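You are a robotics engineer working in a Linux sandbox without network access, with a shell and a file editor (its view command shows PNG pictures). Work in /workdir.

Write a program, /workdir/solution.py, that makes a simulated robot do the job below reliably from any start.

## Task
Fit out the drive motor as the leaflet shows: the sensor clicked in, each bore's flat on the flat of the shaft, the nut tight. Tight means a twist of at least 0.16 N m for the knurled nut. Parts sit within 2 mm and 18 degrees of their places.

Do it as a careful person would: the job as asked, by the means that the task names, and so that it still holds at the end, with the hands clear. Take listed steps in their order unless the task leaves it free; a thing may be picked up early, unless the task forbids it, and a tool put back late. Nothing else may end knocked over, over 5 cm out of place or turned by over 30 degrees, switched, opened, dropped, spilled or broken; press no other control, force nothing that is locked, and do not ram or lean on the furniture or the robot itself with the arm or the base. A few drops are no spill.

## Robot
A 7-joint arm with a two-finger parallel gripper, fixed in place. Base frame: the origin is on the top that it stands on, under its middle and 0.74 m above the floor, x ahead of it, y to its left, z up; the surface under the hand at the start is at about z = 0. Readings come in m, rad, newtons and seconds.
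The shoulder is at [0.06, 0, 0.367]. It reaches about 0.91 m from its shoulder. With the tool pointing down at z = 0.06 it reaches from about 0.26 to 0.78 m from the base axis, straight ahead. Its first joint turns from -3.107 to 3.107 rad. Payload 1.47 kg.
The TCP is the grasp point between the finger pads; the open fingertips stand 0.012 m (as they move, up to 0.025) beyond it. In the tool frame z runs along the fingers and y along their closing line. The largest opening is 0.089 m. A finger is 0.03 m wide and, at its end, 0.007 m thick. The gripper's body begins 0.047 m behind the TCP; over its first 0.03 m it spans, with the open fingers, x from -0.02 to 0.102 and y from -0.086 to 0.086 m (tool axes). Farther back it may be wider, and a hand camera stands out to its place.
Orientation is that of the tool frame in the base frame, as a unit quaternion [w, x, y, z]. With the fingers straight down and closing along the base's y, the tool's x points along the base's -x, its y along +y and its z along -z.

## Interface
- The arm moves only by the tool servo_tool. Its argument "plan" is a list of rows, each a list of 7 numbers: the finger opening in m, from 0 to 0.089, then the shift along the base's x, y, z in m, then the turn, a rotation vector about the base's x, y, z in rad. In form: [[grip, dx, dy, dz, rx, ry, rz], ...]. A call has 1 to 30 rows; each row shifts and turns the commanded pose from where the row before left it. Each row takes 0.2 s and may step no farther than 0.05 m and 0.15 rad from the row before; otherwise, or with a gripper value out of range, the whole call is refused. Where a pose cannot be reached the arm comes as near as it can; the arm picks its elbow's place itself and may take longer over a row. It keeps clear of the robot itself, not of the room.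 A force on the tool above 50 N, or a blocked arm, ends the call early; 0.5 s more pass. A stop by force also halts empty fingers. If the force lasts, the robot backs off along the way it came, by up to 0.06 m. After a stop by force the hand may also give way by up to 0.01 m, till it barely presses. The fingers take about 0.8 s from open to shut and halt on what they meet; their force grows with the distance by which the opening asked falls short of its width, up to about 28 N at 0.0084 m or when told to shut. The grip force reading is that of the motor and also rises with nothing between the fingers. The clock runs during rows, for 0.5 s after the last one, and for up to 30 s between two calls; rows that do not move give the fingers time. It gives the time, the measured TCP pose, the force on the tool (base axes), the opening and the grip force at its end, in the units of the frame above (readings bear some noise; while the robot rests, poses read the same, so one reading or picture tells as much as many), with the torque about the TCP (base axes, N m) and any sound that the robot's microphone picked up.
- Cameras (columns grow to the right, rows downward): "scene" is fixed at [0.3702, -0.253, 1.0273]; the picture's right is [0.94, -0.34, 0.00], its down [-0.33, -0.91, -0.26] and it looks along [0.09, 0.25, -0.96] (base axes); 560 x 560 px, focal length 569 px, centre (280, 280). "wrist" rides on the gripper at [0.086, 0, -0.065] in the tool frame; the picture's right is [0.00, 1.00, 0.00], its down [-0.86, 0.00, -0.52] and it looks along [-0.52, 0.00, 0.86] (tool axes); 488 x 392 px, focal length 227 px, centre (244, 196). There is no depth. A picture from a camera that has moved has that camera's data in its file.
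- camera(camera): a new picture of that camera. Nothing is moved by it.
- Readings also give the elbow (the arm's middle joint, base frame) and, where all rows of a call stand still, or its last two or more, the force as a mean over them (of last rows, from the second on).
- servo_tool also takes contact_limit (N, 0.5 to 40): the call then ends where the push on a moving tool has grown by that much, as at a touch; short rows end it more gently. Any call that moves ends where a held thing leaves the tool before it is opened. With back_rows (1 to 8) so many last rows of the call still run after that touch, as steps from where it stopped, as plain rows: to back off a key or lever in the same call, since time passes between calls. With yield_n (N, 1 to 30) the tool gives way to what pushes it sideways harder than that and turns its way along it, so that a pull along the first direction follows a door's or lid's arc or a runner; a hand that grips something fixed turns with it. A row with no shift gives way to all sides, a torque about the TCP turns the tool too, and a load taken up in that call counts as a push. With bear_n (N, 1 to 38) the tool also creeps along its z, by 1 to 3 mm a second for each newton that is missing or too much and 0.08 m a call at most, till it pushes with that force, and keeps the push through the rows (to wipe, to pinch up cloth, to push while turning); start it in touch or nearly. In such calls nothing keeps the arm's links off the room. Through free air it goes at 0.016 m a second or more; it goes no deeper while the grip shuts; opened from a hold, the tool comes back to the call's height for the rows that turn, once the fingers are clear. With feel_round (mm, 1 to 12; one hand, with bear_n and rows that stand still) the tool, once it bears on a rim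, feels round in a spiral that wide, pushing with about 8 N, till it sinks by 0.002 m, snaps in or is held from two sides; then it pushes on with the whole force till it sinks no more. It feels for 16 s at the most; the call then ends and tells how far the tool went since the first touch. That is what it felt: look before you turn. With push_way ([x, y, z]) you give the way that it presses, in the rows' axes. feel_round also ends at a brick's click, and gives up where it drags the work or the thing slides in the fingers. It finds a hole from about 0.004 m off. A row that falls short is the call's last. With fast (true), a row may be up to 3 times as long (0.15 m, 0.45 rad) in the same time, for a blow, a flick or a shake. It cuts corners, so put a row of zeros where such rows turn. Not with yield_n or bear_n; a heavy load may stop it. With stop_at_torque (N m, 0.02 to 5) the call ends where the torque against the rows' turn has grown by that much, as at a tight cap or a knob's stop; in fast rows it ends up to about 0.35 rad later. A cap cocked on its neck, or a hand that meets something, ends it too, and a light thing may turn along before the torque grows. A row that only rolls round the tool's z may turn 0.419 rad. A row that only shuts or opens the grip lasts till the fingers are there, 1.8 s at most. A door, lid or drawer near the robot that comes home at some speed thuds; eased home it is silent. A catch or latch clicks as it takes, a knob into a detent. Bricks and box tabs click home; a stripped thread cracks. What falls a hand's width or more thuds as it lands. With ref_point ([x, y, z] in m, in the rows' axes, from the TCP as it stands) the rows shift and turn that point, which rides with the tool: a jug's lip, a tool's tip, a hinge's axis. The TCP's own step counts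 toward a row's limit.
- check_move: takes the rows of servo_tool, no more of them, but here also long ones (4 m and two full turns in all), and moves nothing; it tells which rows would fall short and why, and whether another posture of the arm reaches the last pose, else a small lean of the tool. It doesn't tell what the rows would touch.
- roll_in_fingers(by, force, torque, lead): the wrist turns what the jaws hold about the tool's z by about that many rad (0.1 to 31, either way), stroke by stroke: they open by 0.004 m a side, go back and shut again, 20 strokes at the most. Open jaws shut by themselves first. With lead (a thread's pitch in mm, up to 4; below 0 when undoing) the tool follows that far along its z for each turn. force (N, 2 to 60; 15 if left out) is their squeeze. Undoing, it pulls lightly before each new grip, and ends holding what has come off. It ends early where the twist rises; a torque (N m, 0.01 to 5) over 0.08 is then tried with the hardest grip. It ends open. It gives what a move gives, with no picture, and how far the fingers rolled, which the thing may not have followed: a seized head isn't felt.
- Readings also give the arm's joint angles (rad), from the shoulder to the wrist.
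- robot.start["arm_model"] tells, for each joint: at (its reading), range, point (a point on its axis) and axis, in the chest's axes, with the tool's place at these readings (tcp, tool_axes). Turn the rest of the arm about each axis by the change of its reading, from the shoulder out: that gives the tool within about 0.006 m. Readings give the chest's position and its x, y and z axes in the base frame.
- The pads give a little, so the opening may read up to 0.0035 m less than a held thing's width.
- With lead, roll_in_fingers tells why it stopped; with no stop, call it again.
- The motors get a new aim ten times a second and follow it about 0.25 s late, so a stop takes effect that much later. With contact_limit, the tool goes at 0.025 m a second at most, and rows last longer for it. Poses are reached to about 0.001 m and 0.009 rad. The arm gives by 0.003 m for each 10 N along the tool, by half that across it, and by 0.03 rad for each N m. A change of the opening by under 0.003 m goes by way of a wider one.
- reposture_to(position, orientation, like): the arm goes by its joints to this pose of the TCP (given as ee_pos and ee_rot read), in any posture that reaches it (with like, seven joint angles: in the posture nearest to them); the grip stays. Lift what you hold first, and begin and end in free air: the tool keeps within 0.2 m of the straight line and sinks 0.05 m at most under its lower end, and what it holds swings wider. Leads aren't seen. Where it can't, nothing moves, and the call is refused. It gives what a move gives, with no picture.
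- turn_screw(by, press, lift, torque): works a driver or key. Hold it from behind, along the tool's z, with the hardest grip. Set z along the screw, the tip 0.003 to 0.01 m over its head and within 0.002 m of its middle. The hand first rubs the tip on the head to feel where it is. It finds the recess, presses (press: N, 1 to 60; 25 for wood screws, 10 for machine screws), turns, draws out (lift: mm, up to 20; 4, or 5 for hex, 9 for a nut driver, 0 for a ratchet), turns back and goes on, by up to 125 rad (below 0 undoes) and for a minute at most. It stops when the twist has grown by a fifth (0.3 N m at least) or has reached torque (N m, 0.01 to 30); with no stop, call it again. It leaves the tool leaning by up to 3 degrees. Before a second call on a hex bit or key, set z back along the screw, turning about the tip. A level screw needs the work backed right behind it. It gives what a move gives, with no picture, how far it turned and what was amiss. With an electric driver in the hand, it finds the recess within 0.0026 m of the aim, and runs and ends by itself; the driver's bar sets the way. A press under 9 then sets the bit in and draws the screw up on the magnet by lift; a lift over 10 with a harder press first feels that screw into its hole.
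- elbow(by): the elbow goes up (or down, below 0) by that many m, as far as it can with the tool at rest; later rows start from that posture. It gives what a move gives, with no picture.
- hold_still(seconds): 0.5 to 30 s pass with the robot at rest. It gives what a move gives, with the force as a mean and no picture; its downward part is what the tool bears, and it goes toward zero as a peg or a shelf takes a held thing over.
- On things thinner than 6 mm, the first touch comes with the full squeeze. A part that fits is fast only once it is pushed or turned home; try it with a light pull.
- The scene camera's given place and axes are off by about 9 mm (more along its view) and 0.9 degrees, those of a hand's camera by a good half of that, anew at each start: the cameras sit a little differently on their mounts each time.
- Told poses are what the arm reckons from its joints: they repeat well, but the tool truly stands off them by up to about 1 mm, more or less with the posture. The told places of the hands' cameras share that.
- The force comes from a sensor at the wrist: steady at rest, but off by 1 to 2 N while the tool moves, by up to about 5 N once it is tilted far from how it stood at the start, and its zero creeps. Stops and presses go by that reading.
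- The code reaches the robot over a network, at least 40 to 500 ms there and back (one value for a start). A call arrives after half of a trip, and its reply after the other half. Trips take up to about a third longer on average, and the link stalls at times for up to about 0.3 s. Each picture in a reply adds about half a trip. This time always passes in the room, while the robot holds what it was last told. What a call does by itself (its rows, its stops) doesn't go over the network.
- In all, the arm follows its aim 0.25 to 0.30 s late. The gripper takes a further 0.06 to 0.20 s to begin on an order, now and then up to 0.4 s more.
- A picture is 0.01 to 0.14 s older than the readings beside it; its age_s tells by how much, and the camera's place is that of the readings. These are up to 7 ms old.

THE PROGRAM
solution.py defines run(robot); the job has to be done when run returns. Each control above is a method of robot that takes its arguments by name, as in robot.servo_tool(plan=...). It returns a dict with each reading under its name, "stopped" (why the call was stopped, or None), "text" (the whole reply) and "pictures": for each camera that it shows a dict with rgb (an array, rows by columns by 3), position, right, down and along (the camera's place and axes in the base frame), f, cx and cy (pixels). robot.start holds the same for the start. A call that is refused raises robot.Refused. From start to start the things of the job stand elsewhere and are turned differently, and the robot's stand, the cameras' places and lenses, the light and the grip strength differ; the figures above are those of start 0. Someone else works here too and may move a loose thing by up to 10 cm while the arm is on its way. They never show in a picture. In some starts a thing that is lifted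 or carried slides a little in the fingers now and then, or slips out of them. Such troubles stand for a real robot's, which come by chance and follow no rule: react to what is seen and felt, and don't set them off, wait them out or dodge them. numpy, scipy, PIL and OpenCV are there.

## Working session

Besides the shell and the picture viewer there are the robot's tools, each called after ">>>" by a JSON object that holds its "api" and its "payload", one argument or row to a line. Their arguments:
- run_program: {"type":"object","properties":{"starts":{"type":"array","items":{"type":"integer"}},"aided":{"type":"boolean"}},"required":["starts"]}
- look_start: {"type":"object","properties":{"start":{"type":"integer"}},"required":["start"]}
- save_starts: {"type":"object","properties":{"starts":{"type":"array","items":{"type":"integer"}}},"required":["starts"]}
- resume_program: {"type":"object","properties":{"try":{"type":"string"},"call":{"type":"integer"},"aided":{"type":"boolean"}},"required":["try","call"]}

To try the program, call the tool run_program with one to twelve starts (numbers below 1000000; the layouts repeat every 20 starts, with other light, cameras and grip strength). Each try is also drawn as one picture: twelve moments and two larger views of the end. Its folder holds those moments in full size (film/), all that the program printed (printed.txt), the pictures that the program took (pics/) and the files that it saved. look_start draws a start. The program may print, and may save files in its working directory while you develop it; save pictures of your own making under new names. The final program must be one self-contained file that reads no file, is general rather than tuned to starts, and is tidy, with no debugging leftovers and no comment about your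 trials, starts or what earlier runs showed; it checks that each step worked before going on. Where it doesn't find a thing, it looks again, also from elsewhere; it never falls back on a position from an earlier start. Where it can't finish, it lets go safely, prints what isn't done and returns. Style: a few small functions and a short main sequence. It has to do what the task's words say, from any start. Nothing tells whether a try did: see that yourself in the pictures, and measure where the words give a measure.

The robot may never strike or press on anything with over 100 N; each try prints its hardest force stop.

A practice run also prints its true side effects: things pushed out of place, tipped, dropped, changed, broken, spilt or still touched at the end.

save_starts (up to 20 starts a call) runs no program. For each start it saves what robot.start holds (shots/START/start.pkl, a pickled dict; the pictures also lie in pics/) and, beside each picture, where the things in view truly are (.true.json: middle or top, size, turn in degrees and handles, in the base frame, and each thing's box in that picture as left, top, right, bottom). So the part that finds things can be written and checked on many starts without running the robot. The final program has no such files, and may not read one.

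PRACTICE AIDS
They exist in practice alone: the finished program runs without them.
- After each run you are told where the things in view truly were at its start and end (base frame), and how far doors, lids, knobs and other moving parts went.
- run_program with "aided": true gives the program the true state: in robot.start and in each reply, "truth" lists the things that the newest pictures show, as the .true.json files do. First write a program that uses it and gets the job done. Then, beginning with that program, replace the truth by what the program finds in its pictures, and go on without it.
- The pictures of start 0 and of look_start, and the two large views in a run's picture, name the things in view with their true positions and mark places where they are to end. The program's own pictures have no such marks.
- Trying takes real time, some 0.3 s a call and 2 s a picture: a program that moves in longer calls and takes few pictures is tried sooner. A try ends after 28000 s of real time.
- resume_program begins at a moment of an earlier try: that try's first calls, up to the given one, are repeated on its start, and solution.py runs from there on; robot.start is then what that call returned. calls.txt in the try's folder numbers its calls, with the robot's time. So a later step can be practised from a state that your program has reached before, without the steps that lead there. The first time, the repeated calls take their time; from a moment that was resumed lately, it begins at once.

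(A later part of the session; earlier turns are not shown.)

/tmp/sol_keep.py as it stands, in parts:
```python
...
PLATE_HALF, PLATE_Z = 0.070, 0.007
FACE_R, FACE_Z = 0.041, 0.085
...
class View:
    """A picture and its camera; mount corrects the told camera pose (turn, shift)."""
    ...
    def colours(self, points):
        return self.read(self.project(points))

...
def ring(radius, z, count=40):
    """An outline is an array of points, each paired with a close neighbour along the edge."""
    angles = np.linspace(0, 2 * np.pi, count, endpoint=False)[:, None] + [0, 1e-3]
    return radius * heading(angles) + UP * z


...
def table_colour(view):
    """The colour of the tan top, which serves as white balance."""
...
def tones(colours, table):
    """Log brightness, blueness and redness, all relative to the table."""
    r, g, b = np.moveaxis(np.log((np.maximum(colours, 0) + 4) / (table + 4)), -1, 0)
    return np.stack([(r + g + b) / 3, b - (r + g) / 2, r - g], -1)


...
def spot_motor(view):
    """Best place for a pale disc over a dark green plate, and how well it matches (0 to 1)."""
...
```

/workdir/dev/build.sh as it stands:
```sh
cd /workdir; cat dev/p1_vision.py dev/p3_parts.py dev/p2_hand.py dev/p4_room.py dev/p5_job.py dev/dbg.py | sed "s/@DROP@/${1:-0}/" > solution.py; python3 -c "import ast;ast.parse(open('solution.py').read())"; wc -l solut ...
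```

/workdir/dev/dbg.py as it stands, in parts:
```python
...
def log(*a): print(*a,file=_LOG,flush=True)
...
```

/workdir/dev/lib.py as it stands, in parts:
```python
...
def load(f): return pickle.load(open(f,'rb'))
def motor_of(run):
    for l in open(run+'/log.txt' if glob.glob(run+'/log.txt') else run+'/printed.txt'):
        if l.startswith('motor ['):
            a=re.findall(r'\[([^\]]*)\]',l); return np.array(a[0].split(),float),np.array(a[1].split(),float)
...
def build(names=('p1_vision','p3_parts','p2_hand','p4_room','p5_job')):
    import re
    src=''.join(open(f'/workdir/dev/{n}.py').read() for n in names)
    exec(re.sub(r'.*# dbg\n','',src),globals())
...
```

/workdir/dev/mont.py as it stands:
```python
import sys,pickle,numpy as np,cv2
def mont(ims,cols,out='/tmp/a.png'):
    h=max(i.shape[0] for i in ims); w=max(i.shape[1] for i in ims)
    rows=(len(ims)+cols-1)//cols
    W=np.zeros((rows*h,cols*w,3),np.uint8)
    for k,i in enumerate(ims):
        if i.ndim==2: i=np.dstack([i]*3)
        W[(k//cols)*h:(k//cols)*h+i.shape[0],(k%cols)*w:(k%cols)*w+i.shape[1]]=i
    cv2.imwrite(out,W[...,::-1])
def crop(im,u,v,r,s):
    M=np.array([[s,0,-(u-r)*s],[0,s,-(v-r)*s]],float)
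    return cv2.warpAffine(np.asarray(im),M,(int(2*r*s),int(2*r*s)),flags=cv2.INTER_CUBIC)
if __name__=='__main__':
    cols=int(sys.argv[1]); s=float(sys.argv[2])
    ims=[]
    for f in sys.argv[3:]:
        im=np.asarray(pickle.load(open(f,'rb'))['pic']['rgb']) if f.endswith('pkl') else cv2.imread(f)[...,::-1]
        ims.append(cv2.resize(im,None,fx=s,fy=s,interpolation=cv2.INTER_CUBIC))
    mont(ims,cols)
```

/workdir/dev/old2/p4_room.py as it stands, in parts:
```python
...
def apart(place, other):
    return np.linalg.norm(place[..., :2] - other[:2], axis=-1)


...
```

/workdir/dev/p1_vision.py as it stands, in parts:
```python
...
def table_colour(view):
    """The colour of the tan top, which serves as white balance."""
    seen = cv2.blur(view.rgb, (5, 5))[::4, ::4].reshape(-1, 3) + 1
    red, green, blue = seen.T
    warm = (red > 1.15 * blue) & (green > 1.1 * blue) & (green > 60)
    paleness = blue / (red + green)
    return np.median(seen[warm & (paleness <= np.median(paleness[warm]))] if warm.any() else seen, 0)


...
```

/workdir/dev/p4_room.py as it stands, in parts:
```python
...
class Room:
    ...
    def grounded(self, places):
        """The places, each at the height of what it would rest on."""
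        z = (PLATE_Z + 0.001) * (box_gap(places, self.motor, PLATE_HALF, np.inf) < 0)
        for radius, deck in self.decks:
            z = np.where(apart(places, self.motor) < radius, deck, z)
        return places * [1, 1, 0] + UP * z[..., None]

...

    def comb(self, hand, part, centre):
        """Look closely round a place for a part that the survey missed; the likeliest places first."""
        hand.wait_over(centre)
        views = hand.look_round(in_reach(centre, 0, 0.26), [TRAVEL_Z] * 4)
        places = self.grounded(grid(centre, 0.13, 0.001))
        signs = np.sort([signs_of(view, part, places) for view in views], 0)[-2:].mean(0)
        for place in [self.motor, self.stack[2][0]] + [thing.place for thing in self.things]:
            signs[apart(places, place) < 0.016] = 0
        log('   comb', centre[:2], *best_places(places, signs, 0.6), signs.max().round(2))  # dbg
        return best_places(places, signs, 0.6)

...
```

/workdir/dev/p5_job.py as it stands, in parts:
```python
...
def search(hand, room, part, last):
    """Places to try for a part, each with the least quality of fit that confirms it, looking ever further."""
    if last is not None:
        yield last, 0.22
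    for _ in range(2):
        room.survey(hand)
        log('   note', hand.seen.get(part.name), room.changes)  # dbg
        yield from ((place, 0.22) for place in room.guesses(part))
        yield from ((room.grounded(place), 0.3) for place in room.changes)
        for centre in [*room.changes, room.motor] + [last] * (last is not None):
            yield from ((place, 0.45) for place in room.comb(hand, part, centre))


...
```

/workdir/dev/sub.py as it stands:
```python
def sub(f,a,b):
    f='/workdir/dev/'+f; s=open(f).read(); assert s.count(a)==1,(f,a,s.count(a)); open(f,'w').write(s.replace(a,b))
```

```bash
cd /workdir; cat > /tmp/e1.py <<'EOF'
import sys; sys.path.insert(0,'/workdir/dev')
from sub import sub
sub('p4_room.py','''    def comb(self, hand, part, centre):''','''    def strays(self, part):
        """Places newly covered by something that is not one of the later parts."""
        later = PARTS[PARTS.index(part) + 1:]
        taken = [thing.place for thing in self.things
                 if any(thing.likeness[other] > max(0.05, thing.likeness[part]) for other in later)]
        return [self.grounded(place) for place in self.changes if all(apart(place, other) > 0.02 for other in taken)]

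    def comb(self, hand, part, centre):''')
sub('p5_job.py','''        yield from ((room.grounded(place), 0.3) for place in room.changes)
        for centre in [*room.changes, room.motor] + [last] * (last is not None):''','''        yield from ((place, 0.38) for place in room.strays(part))
        for centre in [*room.strays(part), room.motor] + [last] * (last is not None):''')
EOF
python3 /tmp/e1.py; ls /tmp/mode_count 2>/dev/null; sh dev/build.sh --ttxxxx; cat dev/cl.sh; cat dev/events.py
```

```text
1045 solution.py
# usage: cl.sh RUN FROM TO
awk "/^$2/,/^${3:-zzzz}/" runs/$1/log.txt | sed 's/hardest press.*stops so far: [0-9]*//; s/ q=\[[^]]*\]//; s/array//g; s/seen-true(hand axes)/err/; s/the force on the tool changed by as much.*/touch/; s/  */ /g; s/true in hand/in/' | cut -c1-170
import sys,re,os,numpy as np
def vec(s): return np.array(s.replace(',',' ').split(),float)
for run in sys.argv[1:]:
    f=run+'/log.txt' if os.path.exists(run+'/log.txt') else run+'/printed.txt'
    out=[];cur=None;g=None;last=None
    for l in open(f):
        m=re.match(r'(\w+ \w+) (\d+)$',l.strip())
        if m and not l.startswith(' '): cur=[m.group(1).split()[1]+m.group(2)];out.append(cur);g=None;continue
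        if cur is None: continue
        m=re.search(r'\) \[([^\]]*)\] yaw (\S+) q (\S+) true in hand \[([^\]]*)\] (\S+) tilt (\d+)',l)
        if m:
            h=np.r_[vec(m.group(4)),float(m.group(5))];q=float(m.group(3))
            if 'askew' in l and (not cur[-1].startswith('askew')): cur.append('askew'+m.group(6))
            if last=='gripped': g=h
            elif q==-1 and g is not None:
                d=h-g; d[3]=(d[3]+180)%360-180
                if np.linalg.norm(d[:3])>2.2 or abs(d[3])>3.5 or int(m.group(6))>2: cur.append(f'SLID{d.round(1)}t{m.group(6)}')
            elif 0<q<0.35 and not cur[-1].startswith('q'): cur.append(f'q{q}')
            if 0<q and 0 and abs((float(m.group(2))+90)%180-90)>6 and cur[0][:3] in('dis','fan','fly','pul','sen'): cur.append('yaw'+m.group(2))
            if q==0 and np.linalg.norm(vec(m.group(1)))>3: cur.append('OFF['+m.group(1)+']')
            last=None
        m=re.match(r'   ([a-z ]+)[ \d.]*: t=\S+ p=\[([^\]]*)\]',l)
        if m:
            last=k=m.group(1).strip();p=vec(m.group(2))
            if 'left the tool' in l: cur.append('LEFT'+str(p.round(2))+re.search(r'row \d+',l).group(0))
            elif k in('no grip','travel failed'): cur.append(k.upper()+f'@{p[2]:.3f}')
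            elif k=='felt': cur.append('f' if 'sank' in l else 'F')
            elif k=='set down': cur.append('aside')
            elif k not in('gripped','carried','down','rolled','released','comb'): cur.append(k)
        if l.startswith('   comb'): cur.append('comb')
        if l.startswith('   plan None'): cur.append('NOPLAN')
        if l.startswith('   note'): cur.append(l[8:].strip())
    print(run.split('/')[-1],' | '.join(' '.join(c) for c in out))
```

>>> {"api": "run_program", "payload": {
  "starts": [81,82,83,84],
  "aided": true
}}

```text
start 81: the program ran to its end; ended at 300 s after 185 calls; force stops 0; side effects: none; picture: runs/025_start81/film.png
truly, at the start (base frame, m): shaft spacer middle [0.316, 0.187, 0.005], turned -177.0 degrees; magnet disc middle [0.714, -0.26, 0.007], turned -168.0 degrees; cooling fan middle [0.379, -0.229, 0.01], turned 64.0 degrees; iron flywheel middle [0.333, 0.076, 0.012], turned 16.0 degrees; belt pulley middle [0.588, -0.124, 0.01], turned -98.0 degrees; thrust washer middle [0.58, -0.255, 0.014], turned -45.0 degrees; speed sensor middle [0.548, 0.029, 0.012], turned 37.0 degrees; knurled nut middle [0.653, -0.045, 0.007], turned -41.0 degrees; motor leaflet middle [0.621, 0.209, 0.133], turned -45.0 degrees
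truly, at the end (base frame, m): cooling fan middle [0.46, -0.064, 0.121], turned -49.0 degrees; iron flywheel middle [0.333, 0.076, 0.012], turned 16.0 degrees; belt pulley middle [0.588, -0.124, 0.01], turned -98.0 degrees; thrust washer middle [0.58, -0.255, 0.014], turned -45.0 degrees; knurled nut middle [0.653, -0.045, 0.007], turned -41.0 degrees; motor leaflet middle [0.621, 0.209, 0.133], turned -45.0 degrees
kinds --ttxxxx
Not fitted: iron flywheel, belt pulley, thrust washer, knurled nut

start 82: the program ran to its end; ended at 373 s after 228 calls; force stops 0; side effects: none; picture: runs/025_start82/film.png
truly, at the start (base frame, m): shaft spacer middle [0.342, -0.328, 0.005], turned -87.0 degrees; magnet disc middle [0.47, -0.074, 0.007], turned 10.0 degrees; cooling fan middle [0.689, -0.369, 0.01], turned 12.0 degrees; iron flywheel middle [0.27, -0.254, 0.012], turned 20.0 degrees; belt pulley middle [0.258, -0.103, 0.01], turned -17.0 degrees; thrust washer middle [0.509, -0.325, 0.014], turned -45.0 degrees; speed sensor middle [0.362, -0.288, 0.012], turned -151.0 degrees; knurled nut middle [0.211, -0.002, 0.007], turned -31.0 degrees; motor leaflet middle [0.537, 0.069, 0.133], turned -43.0 degrees
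truly, at the end (base frame, m): cooling fan middle [0.389, -0.134, 0.121], turned -45.0 degrees; iron flywheel middle [0.27, -0.254, 0.012], turned 20.0 degrees; belt pulley middle [0.258, -0.103, 0.01], turned -17.0 degrees; thrust washer middle [0.509, -0.325, 0.014], turned -45.0 degrees; speed sensor middle [0.411, -0.156, 0.097], turned -45.0 degrees; knurled nut middle [0.211, -0.002, 0.007], turned -31.0 degrees; motor leaflet middle [0.537, 0.069, 0.133], turned -43.0 degrees
kinds --ttxxxx
Not fitted: iron flywheel, belt pulley, thrust washer, knurled nut

start 83: the program crashed; ended at 138 s after 83 calls; force stops 0; side effects: none; picture: runs/025_start83/film.png
truly, at the start (base frame, m): shaft spacer middle [0.195, -0.103, 0.005], turned -77.0 degrees; magnet disc middle [0.392, -0.575, 0.007], turned 106.0 degrees; cooling fan middle [0.42, -0.268, 0.01], turned -172.0 degrees; iron flywheel middle [0.145, -0.317, 0.012], turned -103.0 degrees; belt pulley middle [0.388, -0.104, 0.01], turned 124.0 degrees; thrust washer middle [0.23, -0.54, 0.014], turned -90.0 degrees; speed sensor middle [0.309, -0.186, 0.012], turned -60.0 degrees; knurled nut middle [0.212, -0.204, 0.007], turned -69.0 degrees; motor leaflet middle [0.606, -0.402, 0.133], turned -91.0 degrees
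truly, at the end (base frame, m): shaft spacer middle [0.195, -0.103, 0.005], turned -77.0 degrees; magnet disc middle [0.392, -0.575, 0.007], turned 106.0 degrees; cooling fan middle [0.42, -0.268, 0.01], turned -172.0 degrees; iron flywheel middle [0.145, -0.317, 0.012], turned -103.0 degrees; belt pulley middle [0.388, -0.104, 0.01], turned 124.0 degrees; thrust washer middle [0.23, -0.54, 0.014], turned -90.0 degrees; speed sensor middle [0.309, -0.186, 0.012], turned -60.0 degrees; knurled nut middle [0.212, -0.204, 0.007], turned -69.0 degrees
truly, parts that move: service kit box front wall turns from 90 (shut) to 0 (open) degrees: -0 at the start, -0 to -0 on the way, -0 at the end; service kit box wall top turns from 90 (shut) to 0 (open) degrees: -0 at the start, -0 to -0 on the way, -0 at the end; service kit box back wall turns from 90 (shut) to 0 (open) degrees: -0 at the start, -0 to -0 on the way, -0 at the end; service kit box inner wall turns from 90 (shut) to 0 (open) degrees: -0 at the start, -0 to -0 on the way, -0 at the end; service kit box lid turns from 90 (shut) to 0 (open) degrees: 0 at the start, 0 to 0 on the way, 0 at the end; service kit box right side turns from 90 (shut) to 0 (open) degrees: 0 at the start, 0 to 0 on the way, 0 at the end; service kit box left side turns from 90 (shut) to 0 (open) degrees: 0 at the start, 0 to 0 on the way, 0 at the end; service kit box left front ear turns from 90 (shut) to 0 (open) degrees: -0 at the start, -0 to -0 on the way, -0 at the end
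Traceback (most recent call last):
  File "solution.py", line 971, in run
    fit_out(hand, left)
    ~~~~~~~^^^^^^^^^^^^
  File "solution.py", line 1035, in fit_out
    room=Room(find_motor(hand)); room.survey(hand)
  File "solution.py", line 570, in __init__
    self.floor, self.depth, self.bare_at_first = grid(motor, 0.7, 0.005), None, None
                                                 ~~~~^^^^^^^^^^^^^^^^^^^
  File "solution.py", line 42, in grid
    x, y = np.meshgrid(centre[0] + ticks, centre[1] + ticks, indexing="ij")
                       ~~~~~~^^^
TypeError: 'NoneType' object is not subscriptable

start 84: the program ran to its end; ended at 379 s after 199 calls; force stops 0; side effects: none; picture: runs/025_start84/film.png
truly, at the start (base frame, m): shaft spacer middle [0.595, -0.111, 0.005], turned -158.0 degrees; magnet disc middle [0.587, 0.025, 0.007], turned -48.0 degrees; cooling fan middle [0.657, -0.157, 0.01], turned -139.0 degrees; iron flywheel middle [0.23, 0.01, 0.012], turned -24.0 degrees; belt pulley middle [0.255, 0.216, 0.01], turned 160.0 degrees; thrust washer middle [0.58, -0.255, 0.014], turned -45.0 degrees; speed sensor middle [0.575, -0.032, 0.012], turned -58.0 degrees; knurled nut middle [0.384, 0.038, 0.007], turned -90.0 degrees; motor leaflet middle [0.643, 0.205, 0.133], turned -42.0 degrees
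truly, at the end (base frame, m): cooling fan middle [0.46, -0.064, 0.121], turned -44.0 degrees; iron flywheel middle [0.23, 0.01, 0.012], turned -24.0 degrees; belt pulley middle [0.255, 0.216, 0.01], turned 160.0 degrees; thrust washer middle [0.58, -0.255, 0.014], turned -45.0 degrees; speed sensor middle [0.482, -0.086, 0.097], turned -45.0 degrees; knurled nut middle [0.384, 0.038, 0.007], turned -90.0 degrees; motor leaflet middle [0.643, 0.205, 0.133], turned -42.0 degrees
kinds --ttxxxx
Not fitted: iron flywheel, belt pulley, thrust washer, knurled nut
```

```bash
cd /workdir; cat runs/025_start83/log.txt | cut -c1-200; ls runs/025_start83 | head -60; python3 dev/events.py runs/025_*
```

```text
spot [ 0.284 -0.312  0.   ] 0.8790404200553894
spot2 [0.04  0.636 0.   ] 0.3591146469116211
motor [ 0.0351  0.6497 -0.      0.2306] [-0.0011  0.0139 -0.0046  0.0047 -0.0117 -0.0162] 0.125
spot [ 0.292 -0.312  0.   ] 0.6434701681137085
spot2 [0.036 0.636 0.   ] 0.3697550892829895
motor [0.0536 0.6406 0.     4.5605] [ 0.0192 -0.0003  0.0017 -0.0044 -0.0021  0.007 ] 0.05342237061769616
spot [ 0.292 -0.312  0.   ] 0.6465402245521545
spot2 [0.016 0.308 0.   ] 0.8982383012771606
motor [0.0234 0.2869 0.     0.4753] [ 0.0134 -0.0216 -0.0097  0.0002 -0.0015  0.0077] 0.21518987341772153
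spot [ 0.288 -0.312  0.   ] 0.6443485617637634
spot2 [-0.016  0.324  0.   ] 0.8773338794708252
motor [-0.0419  0.3597 -0.      0.4564] [-0.0009 -0.0286 -0.0137  0.0013  0.0011 -0.0103] 0.13449367088607594
spot [ 0.292 -0.312  0.   ] 0.6484391093254089
spot2 [0.008 0.324 0.   ] 0.8357842564582825
motor [-0.0447  0.3535 -0.      0.3962] [-0.0389  0.046   0.0201 -0.0036  0.0069  0.002 ] 0.28164556962025317
spot [ 0.288 -0.312  0.   ] 0.6490079164505005
spot2 [0.008 0.312 0.   ] 0.9134712219238281
motor [-0.0351  0.3747  0.      0.4242] [-0.0444  0.001   0.0042 -0.0049  0.0093  0.0056] 0.287758346581876
calls.txt
d_001_scene_find_motor.pkl
d_002_wrist_find_motor.pkl
d_003_wrist_find_motor.pkl
d_004_wrist_find_motor.pkl
d_005_wrist_find_motor.pkl
d_006_wrist_find_motor.pkl
d_007_wrist_find_motor.pkl
d_008_scene_find_motor.pkl
d_009_wrist_find_motor.pkl
d_010_wrist_find_motor.pkl
d_011_wrist_find_motor.pkl
d_012_wrist_find_motor.pkl
d_013_wrist_find_motor.pkl
d_014_wrist_find_motor.pkl
d_015_scene_find_motor.pkl
d_016_wrist_find_motor.pkl
d_017_wrist_find_motor.pkl
d_018_wrist_find_motor.pkl
d_019_wrist_find_motor.pkl
d_020_wrist_find_motor.pkl
d_021_wrist_find_motor.pkl
d_022_scene_find_motor.pkl
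d_023_wrist_find_motor.pkl
d_024_wrist_find_motor.pkl
d_025_wrist_find_motor.pkl
d_026_wrist_find_motor.pkl
d_027_wrist_find_motor.pkl
d_028_wrist_find_motor.pkl
d_029_scene_find_motor.pkl
d_030_wrist_find_motor.pkl
d_031_wrist_find_motor.pkl
d_032_wrist_find_motor.pkl
d_033_wrist_find_motor.pkl
d_034_wrist_find_motor.pkl
d_035_wrist_find_motor.pkl
d_036_scene_find_motor.pkl
d_037_wrist_find_motor.pkl
d_038_wrist_find_motor.pkl
d_039_wrist_find_motor.pkl
d_040_wrist_find_motor.pkl
d_041_wrist_find_motor.pkl
d_042_wrist_find_motor.pkl
film
film.png
log.txt
pics
printed.txt
solution.py
025_start81 sensor0 | spacer0 SLID[ 0.3 -0.4  0.4  8.6]t0 | disc0 askew0 TRAVEL FAILED@0.297 askew0 aside | disc1 q0.16 ([0.541, -0.417, 0.007], 0, 33) [array([ 0.5395, -0.4247,  0.    ]), array([0.2895, 0.4403, 0.    ])] | fan0 askew0 NOPLAN aside | fan1
025_start82 sensor0 | spacer0 | disc0 askew0 NO GRIP@0.038 ([0.457, -0.043, 0.007], 0, 31) [array([ 0.4549, -0.039 ,  0.    ])] askew0 aside | disc1 askew0 NOPLAN aside | disc2 q0.19 ([0.584, -0.236, 0.007], 0, 43) [array([ 0.5849, -0.234 ,  0.    ])] | fan0 askew0 aside | fan1 askew0
025_start83 
025_start84 sensor0 | spacer0 | disc0 askew0 aside | disc1 OFF[-148.8  185.9    0. ] ([0.611, 0.018, 0.007], 0, 33) [array([0.62  , 0.0157, 0.    ])] | fan0 askew0 NOPLAN aside | fan1 q0.23 NO GRIP@0.044 askew0 TRAVEL FAILED@0.296
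```

View /workdir/runs/025_start83/film.png

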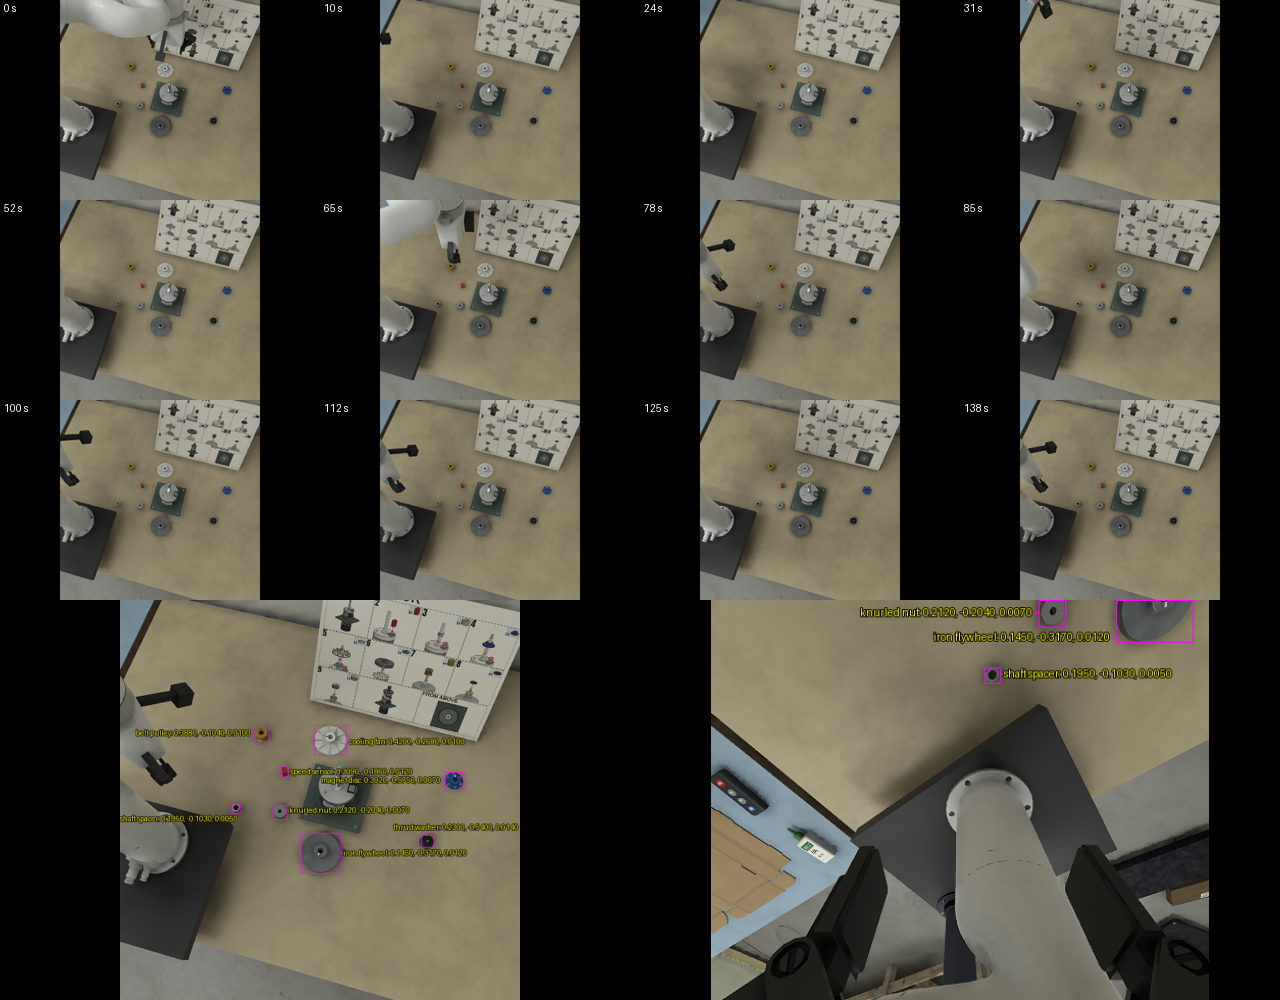

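```bash
cd /workdir; cat > /tmp/v1.py <<'EOF'
import sys; sys.path.insert(0,'/workdir/dev')
import lib; from lib import *
lib.build(); from lib import *
ims=[]
for n in ('003','010','017'):
    d=load(glob.glob(f'runs/025_start83/d_{n}*')[0]); v=View(d['pic']); ims.append(d['pic']['rgb'])
    t=table_colour(v); print(n,t,spot_motor(v),d['read']['ee_pos'])
    m=np.array([0.285,-0.315,0])
    print(' face',np.nanmedian(tones(v.colours(ring(0.025,FACE_Z)[:,0]+m),t),0),' plate',np.nanmedian(tones(v.colours(ring(0.06,PLATE_Z)[:,0]+m),t),0))
cv2.imwrite('/tmp/a.png',np.hstack(ims)[...,::-1])
EOF
python3 /tmp/v1.py
```

```text
003 [119.74 112.26  75.2 ] (array([0.04 , 0.636, 0.   ]), 0.3591146469116211) [0.2842, -0.3119, 0.3601]
 face [ 0.7134  0.5188 -0.1879]  plate [-0.0672  0.5144 -0.2581]
010 [116.56 109.5   74.88] (array([0.036, 0.636, 0.   ]), 0.3697550892829895) [0.2918, -0.3119, 0.3601]
 face [ 0.6838  0.5012 -0.1837]  plate [-0.1326  0.4957 -0.2573]
017 [132.04 127.54  88.22] (array([0.016, 0.308, 0.   ]), 0.8982383012771606) [0.2921, -0.3119, 0.3599]
 face [ 0.5911  0.477  -0.1565]  plate [-0.2344  0.4768 -0.2342]
```

View /tmp/a.png

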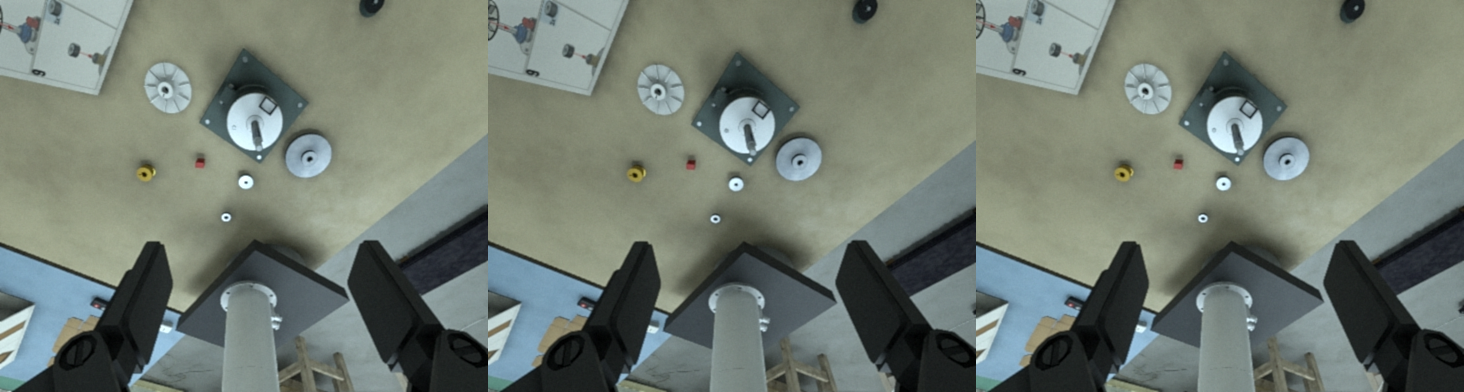

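```bash
cd /workdir; cat > /tmp/v2.py <<'EOF'
import sys; sys.path.insert(0,'/workdir/dev')
import lib; from lib import *
lib.build(); from lib import *
d=load(glob.glob(f'runs/025_start83/d_003*')[0]); v=View(d['pic'])
b=cv2.blur(v.rgb,(9,9))
for y in (20,70,130,200,240): print([b[y,x].round().astype(int).tolist() for x in (20,100,180,330,400,460)])
t=table_colour(v)
tone=tones(b,t)
im=np.hstack([d['pic']['rgb'],np.dstack([np.clip(tone[...,0]*200+128,0,255)]*3),np.dstack([np.clip(tone[...,1]*400+128,0,255)]*3)]).astype(np.uint8)
im2=np.hstack([np.dstack([np.clip(tone[...,2]*800+128,0,255)]*3),np.dstack([v.tone[...,3]*255]*3),np.dstack([np.clip(v.tone[...,1]*400+128,0,255)]*3)]).astype(np.uint8)
cv2.imwrite('/tmp/a.png',np.vstack([im,im2])[...,::-1])
# statistics over all runs: the spot2 score and tones of face and plate
rows=[]
for run in sorted(glob.glob('runs/02*_start*')+glob.glob('runs/01[4-9]*_start*')):
    fs=sorted(glob.glob(run+'/d_003_wrist_find*'))
    if not fs: continue
    try: m,_=motor_of(run)
    except: continue
    if '025_start83' in run: m=np.array([0.285,-0.315,0,0])
    v=View(load(fs[0])['pic']); t=table_colour(v)
    rows.append((run[5:],t.round(),round(spot_motor(v)[1],2),np.nanmedian(tones(v.colours(ring(0.025,FACE_Z)[:,0]+m[:3]),t),0).round(2),np.nanmedian(tones(v.colours(ring(0.06,PLATE_Z)[:,0]+m[:3]),t),0).round(2)))
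for r in sorted(rows,key=lambda r:r[2])[:14]: print(*r)
print(len(rows)); print(np.percentile([r[3] for r in rows],[0,5,50,95,100],axis=0)); print(np.percentile([r[4] for r in rows],[0,5,50,95,100],axis=0))
EOF
python3 /tmp/v2.py
```

```text
[[155, 171, 169], [164, 180, 177], [138, 143, 121], [127, 131, 111], [132, 138, 116], [143, 149, 126]]
[[156, 172, 169], [145, 160, 156], [150, 165, 160], [134, 140, 120], [137, 142, 121], [149, 156, 132]]
[[137, 141, 119], [144, 150, 127], [144, 149, 128], [125, 131, 113], [150, 157, 135], [148, 155, 132]]
[[148, 154, 131], [147, 152, 130], [144, 150, 129], [156, 165, 145], [156, 166, 150], [124, 139, 138]]
[[156, 163, 139], [158, 166, 143], [142, 148, 128], [159, 167, 147], [136, 153, 154], [35, 39, 45]]
025_start83 [120. 112.  75.] 0.36 [ 0.71  0.52 -0.19] [-0.07  0.51 -0.26]
022_start49 [147. 134. 110.] 0.44 [ 0.54  0.25 -0.09] [-0.43  0.25 -0.15]
014_start0 [180. 164. 128.] 0.45 [ 0.42  0.25 -0.09] [-0.51  0.25 -0.16]
016_start10 [181. 159. 118.] 0.45 [ 0.4   0.27 -0.09] [-0.55  0.22 -0.15]
025_start84 [152. 130. 102.] 0.45 [ 0.39  0.24 -0.09] [-0.55  0.23 -0.15]
018_start43 [178. 162. 122.] 0.47 [ 0.47  0.26 -0.09] [-0.32  0.24 -0.12]
024_start71 [192. 168. 129.] 0.49 [ 0.36  0.25 -0.09] [-0.47  0.23 -0.15]
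025_start82 [156. 135. 102.] 0.49 [ 0.23  0.24 -0.09] [-0.6   0.24 -0.16]
019_start47 [141. 129. 103.] 0.51 [ 0.43  0.25 -0.08] [-0.34  0.25 -0.17]
023_start68 [156. 137. 107.] 0.51 [ 0.39  0.26 -0.09] [-0.53  0.25 -0.17]
018_start42 [178. 158. 124.] 0.52 [ 0.28  0.24 -0.08] [-0.47  0.22 -0.13]
024_start65 [120. 105.  82.] 0.52 [ 0.49  0.25 -0.1 ] [-0.53  0.24 -0.16]
024_start76 [140. 129.  99.] 0.52 [ 0.51  0.26 -0.08] [-0.51  0.25 -0.16]
016_start4 [125. 116. 100.] 0.53 [ 0.47  0.24 -0.09] [-0.51  0.24 -0.16]
54
[[ 0.19    0.23   -0.19  ]
 [ 0.243   0.23   -0.1   ]
 [ 0.42    0.25   -0.09  ]
 [ 0.5035  0.2735 -0.08  ]
 [ 0.71    0.52   -0.05  ]]
[[-0.6     0.22   -0.26  ]
 [-0.5835  0.23   -0.1835]
 [-0.515   0.24   -0.17  ]
 [-0.34    0.26   -0.15  ]
 [-0.07    0.51   -0.12  ]]
```

View /tmp/a.png

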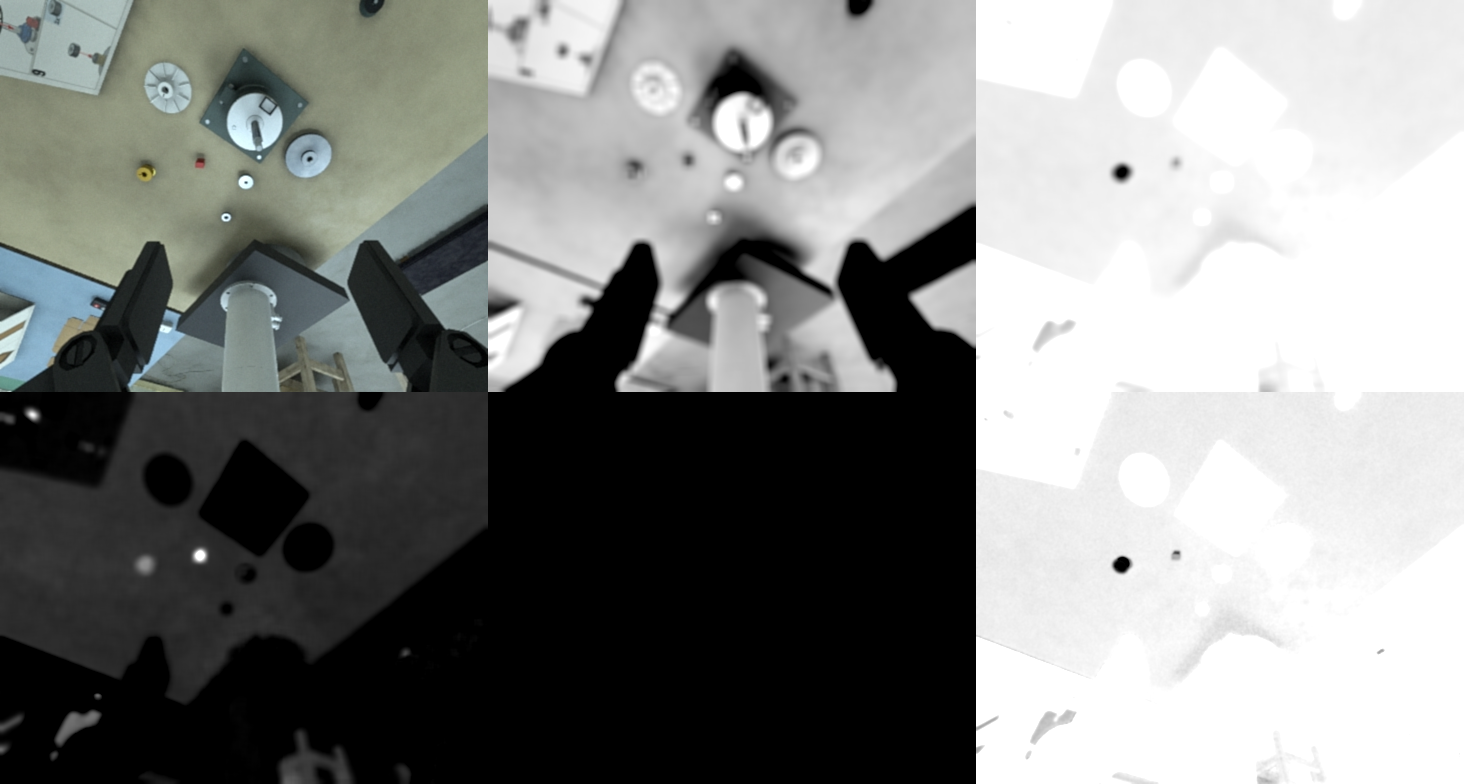

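```bash
cd /workdir; ls shots | tr '\n' ' '; ls shots/0 shots/0/pics; ls runs/*/d_*.pkl | wc -l; df -h /workdir | tail -1; nproc
```

```text
0 1 10 11 12 13 14 15 16 17 18 19 2 20 21 22 23 24 25 26 27 28 29 3 30 31 32 33 34 35 36 37 38 39 4 5 6 7 8 9 shots/0:
pics
start.pkl

shots/0/pics:
000_scene.json
000_scene.png
000_scene.true.json
000_wrist.json
000_wrist.png
000_wrist.true.json
5087
/dev/vda        252G  6.1G   76G   8% /
2
```

>>> {"api": "save_starts", "payload": {
  "starts": [5000,5001,5002,5003,5004,5005,5006,5007,5008,5009,5010,5011,5012,5013,5014,5015,5016,5017,5018,5019]
}}

```text
shots/5000: start.pkl, pics/000_scene.true.json, pics/000_wrist.true.json
shots/5001: start.pkl, pics/000_scene.true.json, pics/000_wrist.true.json
shots/5002: start.pkl, pics/000_scene.true.json, pics/000_wrist.true.json
shots/5003: start.pkl, pics/000_scene.true.json, pics/000_wrist.true.json
shots/5004: start.pkl, pics/000_scene.true.json, pics/000_wrist.true.json
shots/5005: start.pkl, pics/000_scene.true.json, pics/000_wrist.true.json
shots/5006: start.pkl, pics/000_scene.true.json, pics/000_wrist.true.json
shots/5007: start.pkl, pics/000_scene.true.json, pics/000_wrist.true.json
shots/5008: start.pkl, pics/000_scene.true.json, pics/000_wrist.true.json
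shots/5009: start.pkl, pics/000_scene.true.json, pics/000_wrist.true.json
shots/5010: start.pkl, pics/000_scene.true.json, pics/000_wrist.true.json
shots/5011: start.pkl, pics/000_scene.true.json, pics/000_wrist.true.json
shots/5012: start.pkl, pics/000_scene.true.json, pics/000_wrist.true.json
shots/5013: start.pkl, pics/000_scene.true.json, pics/000_wrist.true.json
shots/5014: start.pkl, pics/000_scene.true.json, pics/000_wrist.true.json
shots/5015: start.pkl, pics/000_scene.true.json, pics/000_wrist.true.json
shots/5016: start.pkl, pics/000_scene.true.json, pics/000_wrist.true.json
shots/5017: start.pkl, pics/000_scene.true.json, pics/000_wrist.true.json
shots/5018: start.pkl, pics/000_scene.true.json, pics/000_wrist.true.json
shots/5019: start.pkl, pics/000_scene.true.json, pics/000_wrist.true.json
```

>>> {"api": "save_starts", "payload": {
  "starts": [5020,5021,5022,5023,5024,5025,5026,5027,5028,5029,5030,5031,5032,5033,5034,5035,5036,5037,5038,5039]
}}

```text
shots/5020: start.pkl, pics/000_scene.true.json, pics/000_wrist.true.json
shots/5021: start.pkl, pics/000_scene.true.json, pics/000_wrist.true.json
shots/5022: start.pkl, pics/000_scene.true.json, pics/000_wrist.true.json
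shots/5023: start.pkl, pics/000_scene.true.json, pics/000_wrist.true.json
shots/5024: start.pkl, pics/000_scene.true.json, pics/000_wrist.true.json
shots/5025: start.pkl, pics/000_scene.true.json, pics/000_wrist.true.json
shots/5026: start.pkl, pics/000_scene.true.json, pics/000_wrist.true.json
shots/5027: start.pkl, pics/000_scene.true.json, pics/000_wrist.true.json
shots/5028: start.pkl, pics/000_scene.true.json, pics/000_wrist.true.json
shots/5029: start.pkl, pics/000_scene.true.json, pics/000_wrist.true.json
shots/5030: start.pkl, pics/000_scene.true.json, pics/000_wrist.true.json
shots/5031: start.pkl, pics/000_scene.true.json, pics/000_wrist.true.json
shots/5032: start.pkl, pics/000_scene.true.json, pics/000_wrist.true.json
shots/5033: start.pkl, pics/000_scene.true.json, pics/000_wrist.true.json
shots/5034: start.pkl, pics/000_scene.true.json, pics/000_wrist.true.json
shots/5035: start.pkl, pics/000_scene.true.json, pics/000_wrist.true.json
shots/5036: start.pkl, pics/000_scene.true.json, pics/000_wrist.true.json
shots/5037: start.pkl, pics/000_scene.true.json, pics/000_wrist.true.json
shots/5038: start.pkl, pics/000_scene.true.json, pics/000_wrist.true.json
shots/5039: start.pkl, pics/000_scene.true.json, pics/000_wrist.true.json
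```

>>> {"api": "save_starts", "payload": {
  "starts": [5040,5041,5042,5043,5044,5045,5046,5047,5048,5049,5050,5051,5052,5053,5054,5055,5056,5057,5058,5059]
}}

```text
shots/5040: start.pkl, pics/000_scene.true.json, pics/000_wrist.true.json
shots/5041: start.pkl, pics/000_scene.true.json, pics/000_wrist.true.json
shots/5042: start.pkl, pics/000_scene.true.json, pics/000_wrist.true.json
shots/5043: start.pkl, pics/000_scene.true.json, pics/000_wrist.true.json
shots/5044: start.pkl, pics/000_scene.true.json, pics/000_wrist.true.json
shots/5045: start.pkl, pics/000_scene.true.json, pics/000_wrist.true.json
shots/5046: start.pkl, pics/000_scene.true.json, pics/000_wrist.true.json
shots/5047: start.pkl, pics/000_scene.true.json, pics/000_wrist.true.json
shots/5048: start.pkl, pics/000_scene.true.json, pics/000_wrist.true.json
shots/5049: start.pkl, pics/000_scene.true.json, pics/000_wrist.true.json
shots/5050: start.pkl, pics/000_scene.true.json, pics/000_wrist.true.json
shots/5051: start.pkl, pics/000_scene.true.json, pics/000_wrist.true.json
shots/5052: start.pkl, pics/000_scene.true.json, pics/000_wrist.true.json
shots/5053: start.pkl, pics/000_scene.true.json, pics/000_wrist.true.json
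shots/5054: start.pkl, pics/000_scene.true.json, pics/000_wrist.true.json
shots/5055: start.pkl, pics/000_scene.true.json, pics/000_wrist.true.json
shots/5056: start.pkl, pics/000_scene.true.json, pics/000_wrist.true.json
shots/5057: start.pkl, pics/000_scene.true.json, pics/000_wrist.true.json
shots/5058: start.pkl, pics/000_scene.true.json, pics/000_wrist.true.json
shots/5059: start.pkl, pics/000_scene.true.json, pics/000_wrist.true.json
```

>>> {"api": "save_starts", "payload": {
  "starts": [5060,5061,5062,5063,5064,5065,5066,5067,5068,5069,5070,5071,5072,5073,5074,5075,5076,5077,5078,5079]
}}

```text
shots/5060: start.pkl, pics/000_scene.true.json, pics/000_wrist.true.json
shots/5061: start.pkl, pics/000_scene.true.json, pics/000_wrist.true.json
shots/5062: start.pkl, pics/000_scene.true.json, pics/000_wrist.true.json
shots/5063: start.pkl, pics/000_scene.true.json, pics/000_wrist.true.json
shots/5064: start.pkl, pics/000_scene.true.json, pics/000_wrist.true.json
shots/5065: start.pkl, pics/000_scene.true.json, pics/000_wrist.true.json
shots/5066: start.pkl, pics/000_scene.true.json, pics/000_wrist.true.json
shots/5067: start.pkl, pics/000_scene.true.json, pics/000_wrist.true.json
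shots/5068: start.pkl, pics/000_scene.true.json, pics/000_wrist.true.json
shots/5069: start.pkl, pics/000_scene.true.json, pics/000_wrist.true.json
shots/5070: start.pkl, pics/000_scene.true.json, pics/000_wrist.true.json
shots/5071: start.pkl, pics/000_scene.true.json, pics/000_wrist.true.json
shots/5072: start.pkl, pics/000_scene.true.json, pics/000_wrist.true.json
shots/5073: start.pkl, pics/000_scene.true.json, pics/000_wrist.true.json
shots/5074: start.pkl, pics/000_scene.true.json, pics/000_wrist.true.json
shots/5075: start.pkl, pics/000_scene.true.json, pics/000_wrist.true.json
shots/5076: start.pkl, pics/000_scene.true.json, pics/000_wrist.true.json
shots/5077: start.pkl, pics/000_scene.true.json, pics/000_wrist.true.json
shots/5078: start.pkl, pics/000_scene.true.json, pics/000_wrist.true.json
shots/5079: start.pkl, pics/000_scene.true.json, pics/000_wrist.true.json
```

```bash
cd /workdir; cat > /tmp/v3.py <<'EOF'
import sys; sys.path.insert(0,'/workdir/dev')
import lib; from lib import *
lib.build(); from lib import *
def new(view):
    seen = cv2.blur(view.rgb, (5, 5))[::4, ::4].reshape(-1, 3) + 1
    seen = seen[seen[:, 1] >= 0.5 * np.percentile(seen[:, 1], 80)]
    paleness = np.log(seen[:, 2] / seen[:, :2].sum(1))
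    warm = paleness < np.percentile(paleness, 20) + 0.1
    return np.median(seen[paleness <= np.median(paleness[warm])], 0)
fs=sorted(glob.glob('runs/0[12]*/d_*.pkl'))
rows=[]
for f in fs:
    d=load(f); v=View(d['pic']); a,b=table_colour(v),new(v)
    rows.append((f,tones(b,a)))
for f in sorted(glob.glob('shots/*/start.pkl')):
    for k,p in load(f)['pictures'].items():
        v=View(p); a,b=table_colour(v),new(v); rows.append((f+':'+k,tones(b,a)))
T=np.array([r[1] for r in rows]); print(len(T)); print(np.percentile(T,[0,0.5,5,50,95,99.5,100],axis=0))
bad=[r for r in rows if abs(r[1][1])>0.03 and 'start83' not in r[0]]
print(len(bad))
for r in sorted(bad,key=lambda r:-abs(r[1][1]))[:25]: print(r[0],r[1].round(2))
pickle.dump(rows,open('/tmp/rows.pkl','wb'))
EOF
time python3 /tmp/v3.py
```

```text
5222
[[-0.1313 -0.0682 -0.0983]
 [-0.0681 -0.0094 -0.0468]
 [-0.0183 -0.004  -0.0012]
 [ 0.0007 -0.      0.    ]
 [ 0.0143  0.0022  0.0017]
 [ 0.0517  0.0744  0.0052]
 [ 0.5225  0.2734  0.033 ]]
7
shots/5052/start.pkl:scene [ 0.08  0.14 -0.04]
shots/5029/start.pkl:scene [-0.07 -0.07  0.03]
runs/013_start39/d_014_scene_survey.pkl [-0.06 -0.06  0.03]
shots/39/start.pkl:scene [-0.05 -0.06  0.03]
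runs/013_start39/d_001_scene_find_motor.pkl [-0.05 -0.05  0.03]
runs/024_start65/d_068_wrist_locate.pkl [-0.13 -0.04  0.02]
shots/22/start.pkl:wrist [-0.01 -0.03  0.01]
real	0m54.153s
user	0m23.248s
sys	0m4.541s
```

```bash
cd /workdir; cat > /tmp/e2.py <<'EOF'
import sys; sys.path.insert(0,'/workdir/dev')
from sub import sub
sub('p1_vision.py','''    """The colour of the tan top, which serves as white balance."""
    seen = cv2.blur(view.rgb, (5, 5))[::4, ::4].reshape(-1, 3) + 1
    red, green, blue = seen.T
    warm = (red > 1.15 * blue) & (green > 1.1 * blue) & (green > 60)
    paleness = blue / (red + green)
    return np.median(seen[warm & (paleness <= np.median(paleness[warm]))] if warm.any() else seen, 0)
''','''    """The colour of the tan top, the yellowest that fills much of a picture; it serves as white balance."""
    seen = cv2.blur(view.rgb, (5, 5))[::4, ::4].reshape(-1, 3) + 1
    seen = seen[seen[:, 1] >= 0.5 * np.percentile(seen[:, 1], 80)]
    paleness = np.log(seen[:, 2] / seen[:, :2].sum(1))
    warm = paleness < np.percentile(paleness, 20) + 0.1
    return np.median(seen[paleness <= np.median(paleness[warm])], 0)
''')
EOF
python3 /tmp/e2.py; cat > /tmp/v4.py <<'EOF'
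import sys; sys.path.insert(0,'/workdir/dev')
import lib; from lib import *
lib.build(); from lib import *
M={}
for run in sorted(glob.glob('runs/02[34]_start*')):
    M[int(run.split('start')[1])%20]=motor_of(run)[0]
rows=[]
for f in sorted(glob.glob('shots/*/start.pkl')):
    n=int(f.split('/')[1]); out=[]
    for k,p in load(f)['pictures'].items():
        v=View(p); g,s=spot_motor(v); out+= [k,round(s,2),round(apart(g,M[n%20])*1000),round(float(v.tone[...,3].mean()),2),table_colour(v).round()]
    rows.append((n,*out))
print('lowest scene');[print(*r) for r in sorted(rows,key=lambda r:r[2])[:10]]
print('lowest wrist');[print(*r) for r in sorted(rows,key=lambda r:r[7])[:10]]
print('wrong');[print(*r) for r in rows if r[3]>30 or r[8]>30]
print('bare',np.percentile([r[4] for r in rows],[0,5,50]),np.percentile([r[9] for r in rows],[0,5,50]))
for n in ('003','010','017'):
    v=View(load(glob.glob(f'runs/025_start83/d_{n}*')[0])['pic']); print(spot_motor(v),v.tone[...,3].mean())
EOF
python3 /tmp/v4.py
```

```text
lowest scene
5026 scene 0.14 266 0.51 [138. 119.  92.] wrist 0.63 3 0.62 [173. 150. 117.]
5022 scene 0.19 13 0.58 [136. 121.  93.] wrist 0.6 4 0.5 [139. 121.  94.]
5023 scene 0.2 8 0.45 [113. 108.  90.] wrist 0.58 12 0.63 [139. 130. 105.]
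5016 scene 0.21 38 0.19 [134. 130. 106.] wrist 0.59 9 0.55 [142. 126.  97.]
5058 scene 0.21 10 0.49 [124. 114.  92.] wrist 0.61 5 0.63 [170. 153. 119.]
5041 scene 0.22 26 0.49 [110. 102.  84.] wrist 0.58 4 0.56 [128. 114.  91.]
5052 scene 0.22 183 0.15 [170. 160. 134.] wrist 0.57 5 0.53 [166. 159. 127.]
9 scene 0.22 31 0.45 [122. 111.  86.] wrist 0.59 5 0.53 [159. 147. 114.]
5032 scene 0.26 10 0.52 [130. 120.  91.] wrist 0.6 10 0.49 [129. 116.  87.]
23 scene 0.3 6 0.42 [147. 126. 101.] wrist 0.6 8 0.59 [122. 111.  88.]
lowest wrist
11 scene 0.64 15 0.45 [129. 120.  95.] wrist 0.04 1088 0.44 [148. 136. 106.]
5015 scene 0.58 9 0.58 [148. 129.  96.] wrist 0.13 485 0.41 [119. 111.  85.]
26 scene 0.64 7 0.58 [130. 116.  93.] wrist 0.15 444 0.39 [133. 124. 103.]
5063 scene 0.77 7 0.58 [122. 111.  90.] wrist 0.15 478 0.41 [129. 119.  99.]
5024 scene 0.66 21 0.6 [141. 122.  95.] wrist 0.16 484 0.44 [141. 128. 102.]
5020 scene 0.67 8 0.41 [138. 125. 103.] wrist 0.17 1083 0.55 [140. 136. 119.]
14 scene 0.74 11 0.58 [139. 127. 102.] wrist 0.19 879 0.45 [115. 108.  86.]
5003 scene 0.64 27 0.46 [143. 129.  96.] wrist 0.19 997 0.37 [145. 130.  99.]
5011 scene 0.67 12 0.53 [135. 122.  97.] wrist 0.19 14 0.42 [161. 141. 114.]
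5018 scene 0.64 13 0.64 [128. 120. 101.] wrist 0.19 541 0.43 [140. 129. 107.]
wrong
10 scene 0.68 44 0.62 [154. 133.  98.] wrist 0.43 7 0.41 [168. 148. 109.]
11 scene 0.64 15 0.45 [129. 120.  95.] wrist 0.04 1088 0.44 [148. 136. 106.]
14 scene 0.74 11 0.58 [139. 127. 102.] wrist 0.19 879 0.45 [115. 108.  86.]
20 scene 0.66 31 0.56 [135. 130. 108.] wrist 0.61 5 0.49 [130. 118.  94.]
26 scene 0.64 7 0.58 [130. 116.  93.] wrist 0.15 444 0.39 [133. 124. 103.]
27 scene 0.51 41 0.53 [166. 150. 123.] wrist 0.56 7 0.52 [180. 167. 141.]
3 scene 0.74 11 0.45 [139. 129. 100.] wrist 0.25 999 0.38 [126. 120.  95.]
36 scene 0.36 38 0.47 [148. 149. 127.] wrist 0.57 1 0.47 [158. 155. 133.]
5003 scene 0.64 27 0.46 [143. 129.  96.] wrist 0.19 997 0.37 [145. 130.  99.]
5008 scene 0.74 18 0.72 [124. 118.  97.] wrist 0.22 550 0.46 [122. 113.  88.]
5015 scene 0.58 9 0.58 [148. 129.  96.] wrist 0.13 485 0.41 [119. 111.  85.]
5016 scene 0.21 38 0.19 [134. 130. 106.] wrist 0.59 9 0.55 [142. 126.  97.]
5018 scene 0.64 13 0.64 [128. 120. 101.] wrist 0.19 541 0.43 [140. 129. 107.]
5020 scene 0.67 8 0.41 [138. 125. 103.] wrist 0.17 1083 0.55 [140. 136. 119.]
5024 scene 0.66 21 0.6 [141. 122.  95.] wrist 0.16 484 0.44 [141. 128. 102.]
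5026 scene 0.14 266 0.51 [138. 119.  92.] wrist 0.63 3 0.62 [173. 150. 117.]
5034 scene 0.74 26 0.71 [139. 124. 101.] wrist 0.19 677 0.48 [127. 108.  84.]
5036 scene 0.62 7 0.54 [147. 138. 111.] wrist 0.19 539 0.45 [176. 163. 130.]
5043 scene 0.63 14 0.51 [131. 114.  87.] wrist 0.29 988 0.37 [154. 144. 112.]
5052 scene 0.22 183 0.15 [170. 160. 134.] wrist 0.57 5 0.53 [166. 159. 127.]
5059 scene 0.55 14 0.56 [129. 118.  98.] wrist 0.19 541 0.49 [132. 125. 105.]
5063 scene 0.77 7 0.58 [122. 111.  90.] wrist 0.15 478 0.41 [129. 119.  99.]
5074 scene 0.42 35 0.51 [144. 128. 102.] wrist 0.59 9 0.62 [154. 143. 115.]
5076 scene 0.67 32 0.35 [123. 119.  96.] wrist 0.66 5 0.48 [153. 144. 117.]
9 scene 0.22 31 0.45 [122. 111.  86.] wrist 0.59 5 0.53 [159. 147. 114.]
bare [0.15   0.2895 0.53  ] [0.3    0.3895 0.49  ]
(array([ 0.272, -0.32 ,  0.   ]), 0.6279863715171814) 0.50871944
(array([ 0.272, -0.32 ,  0.   ]), 0.6053001880645752) 0.51118684
(array([ 0.272, -0.32 ,  0.   ]), 0.6120758652687073) 0.5103086
```

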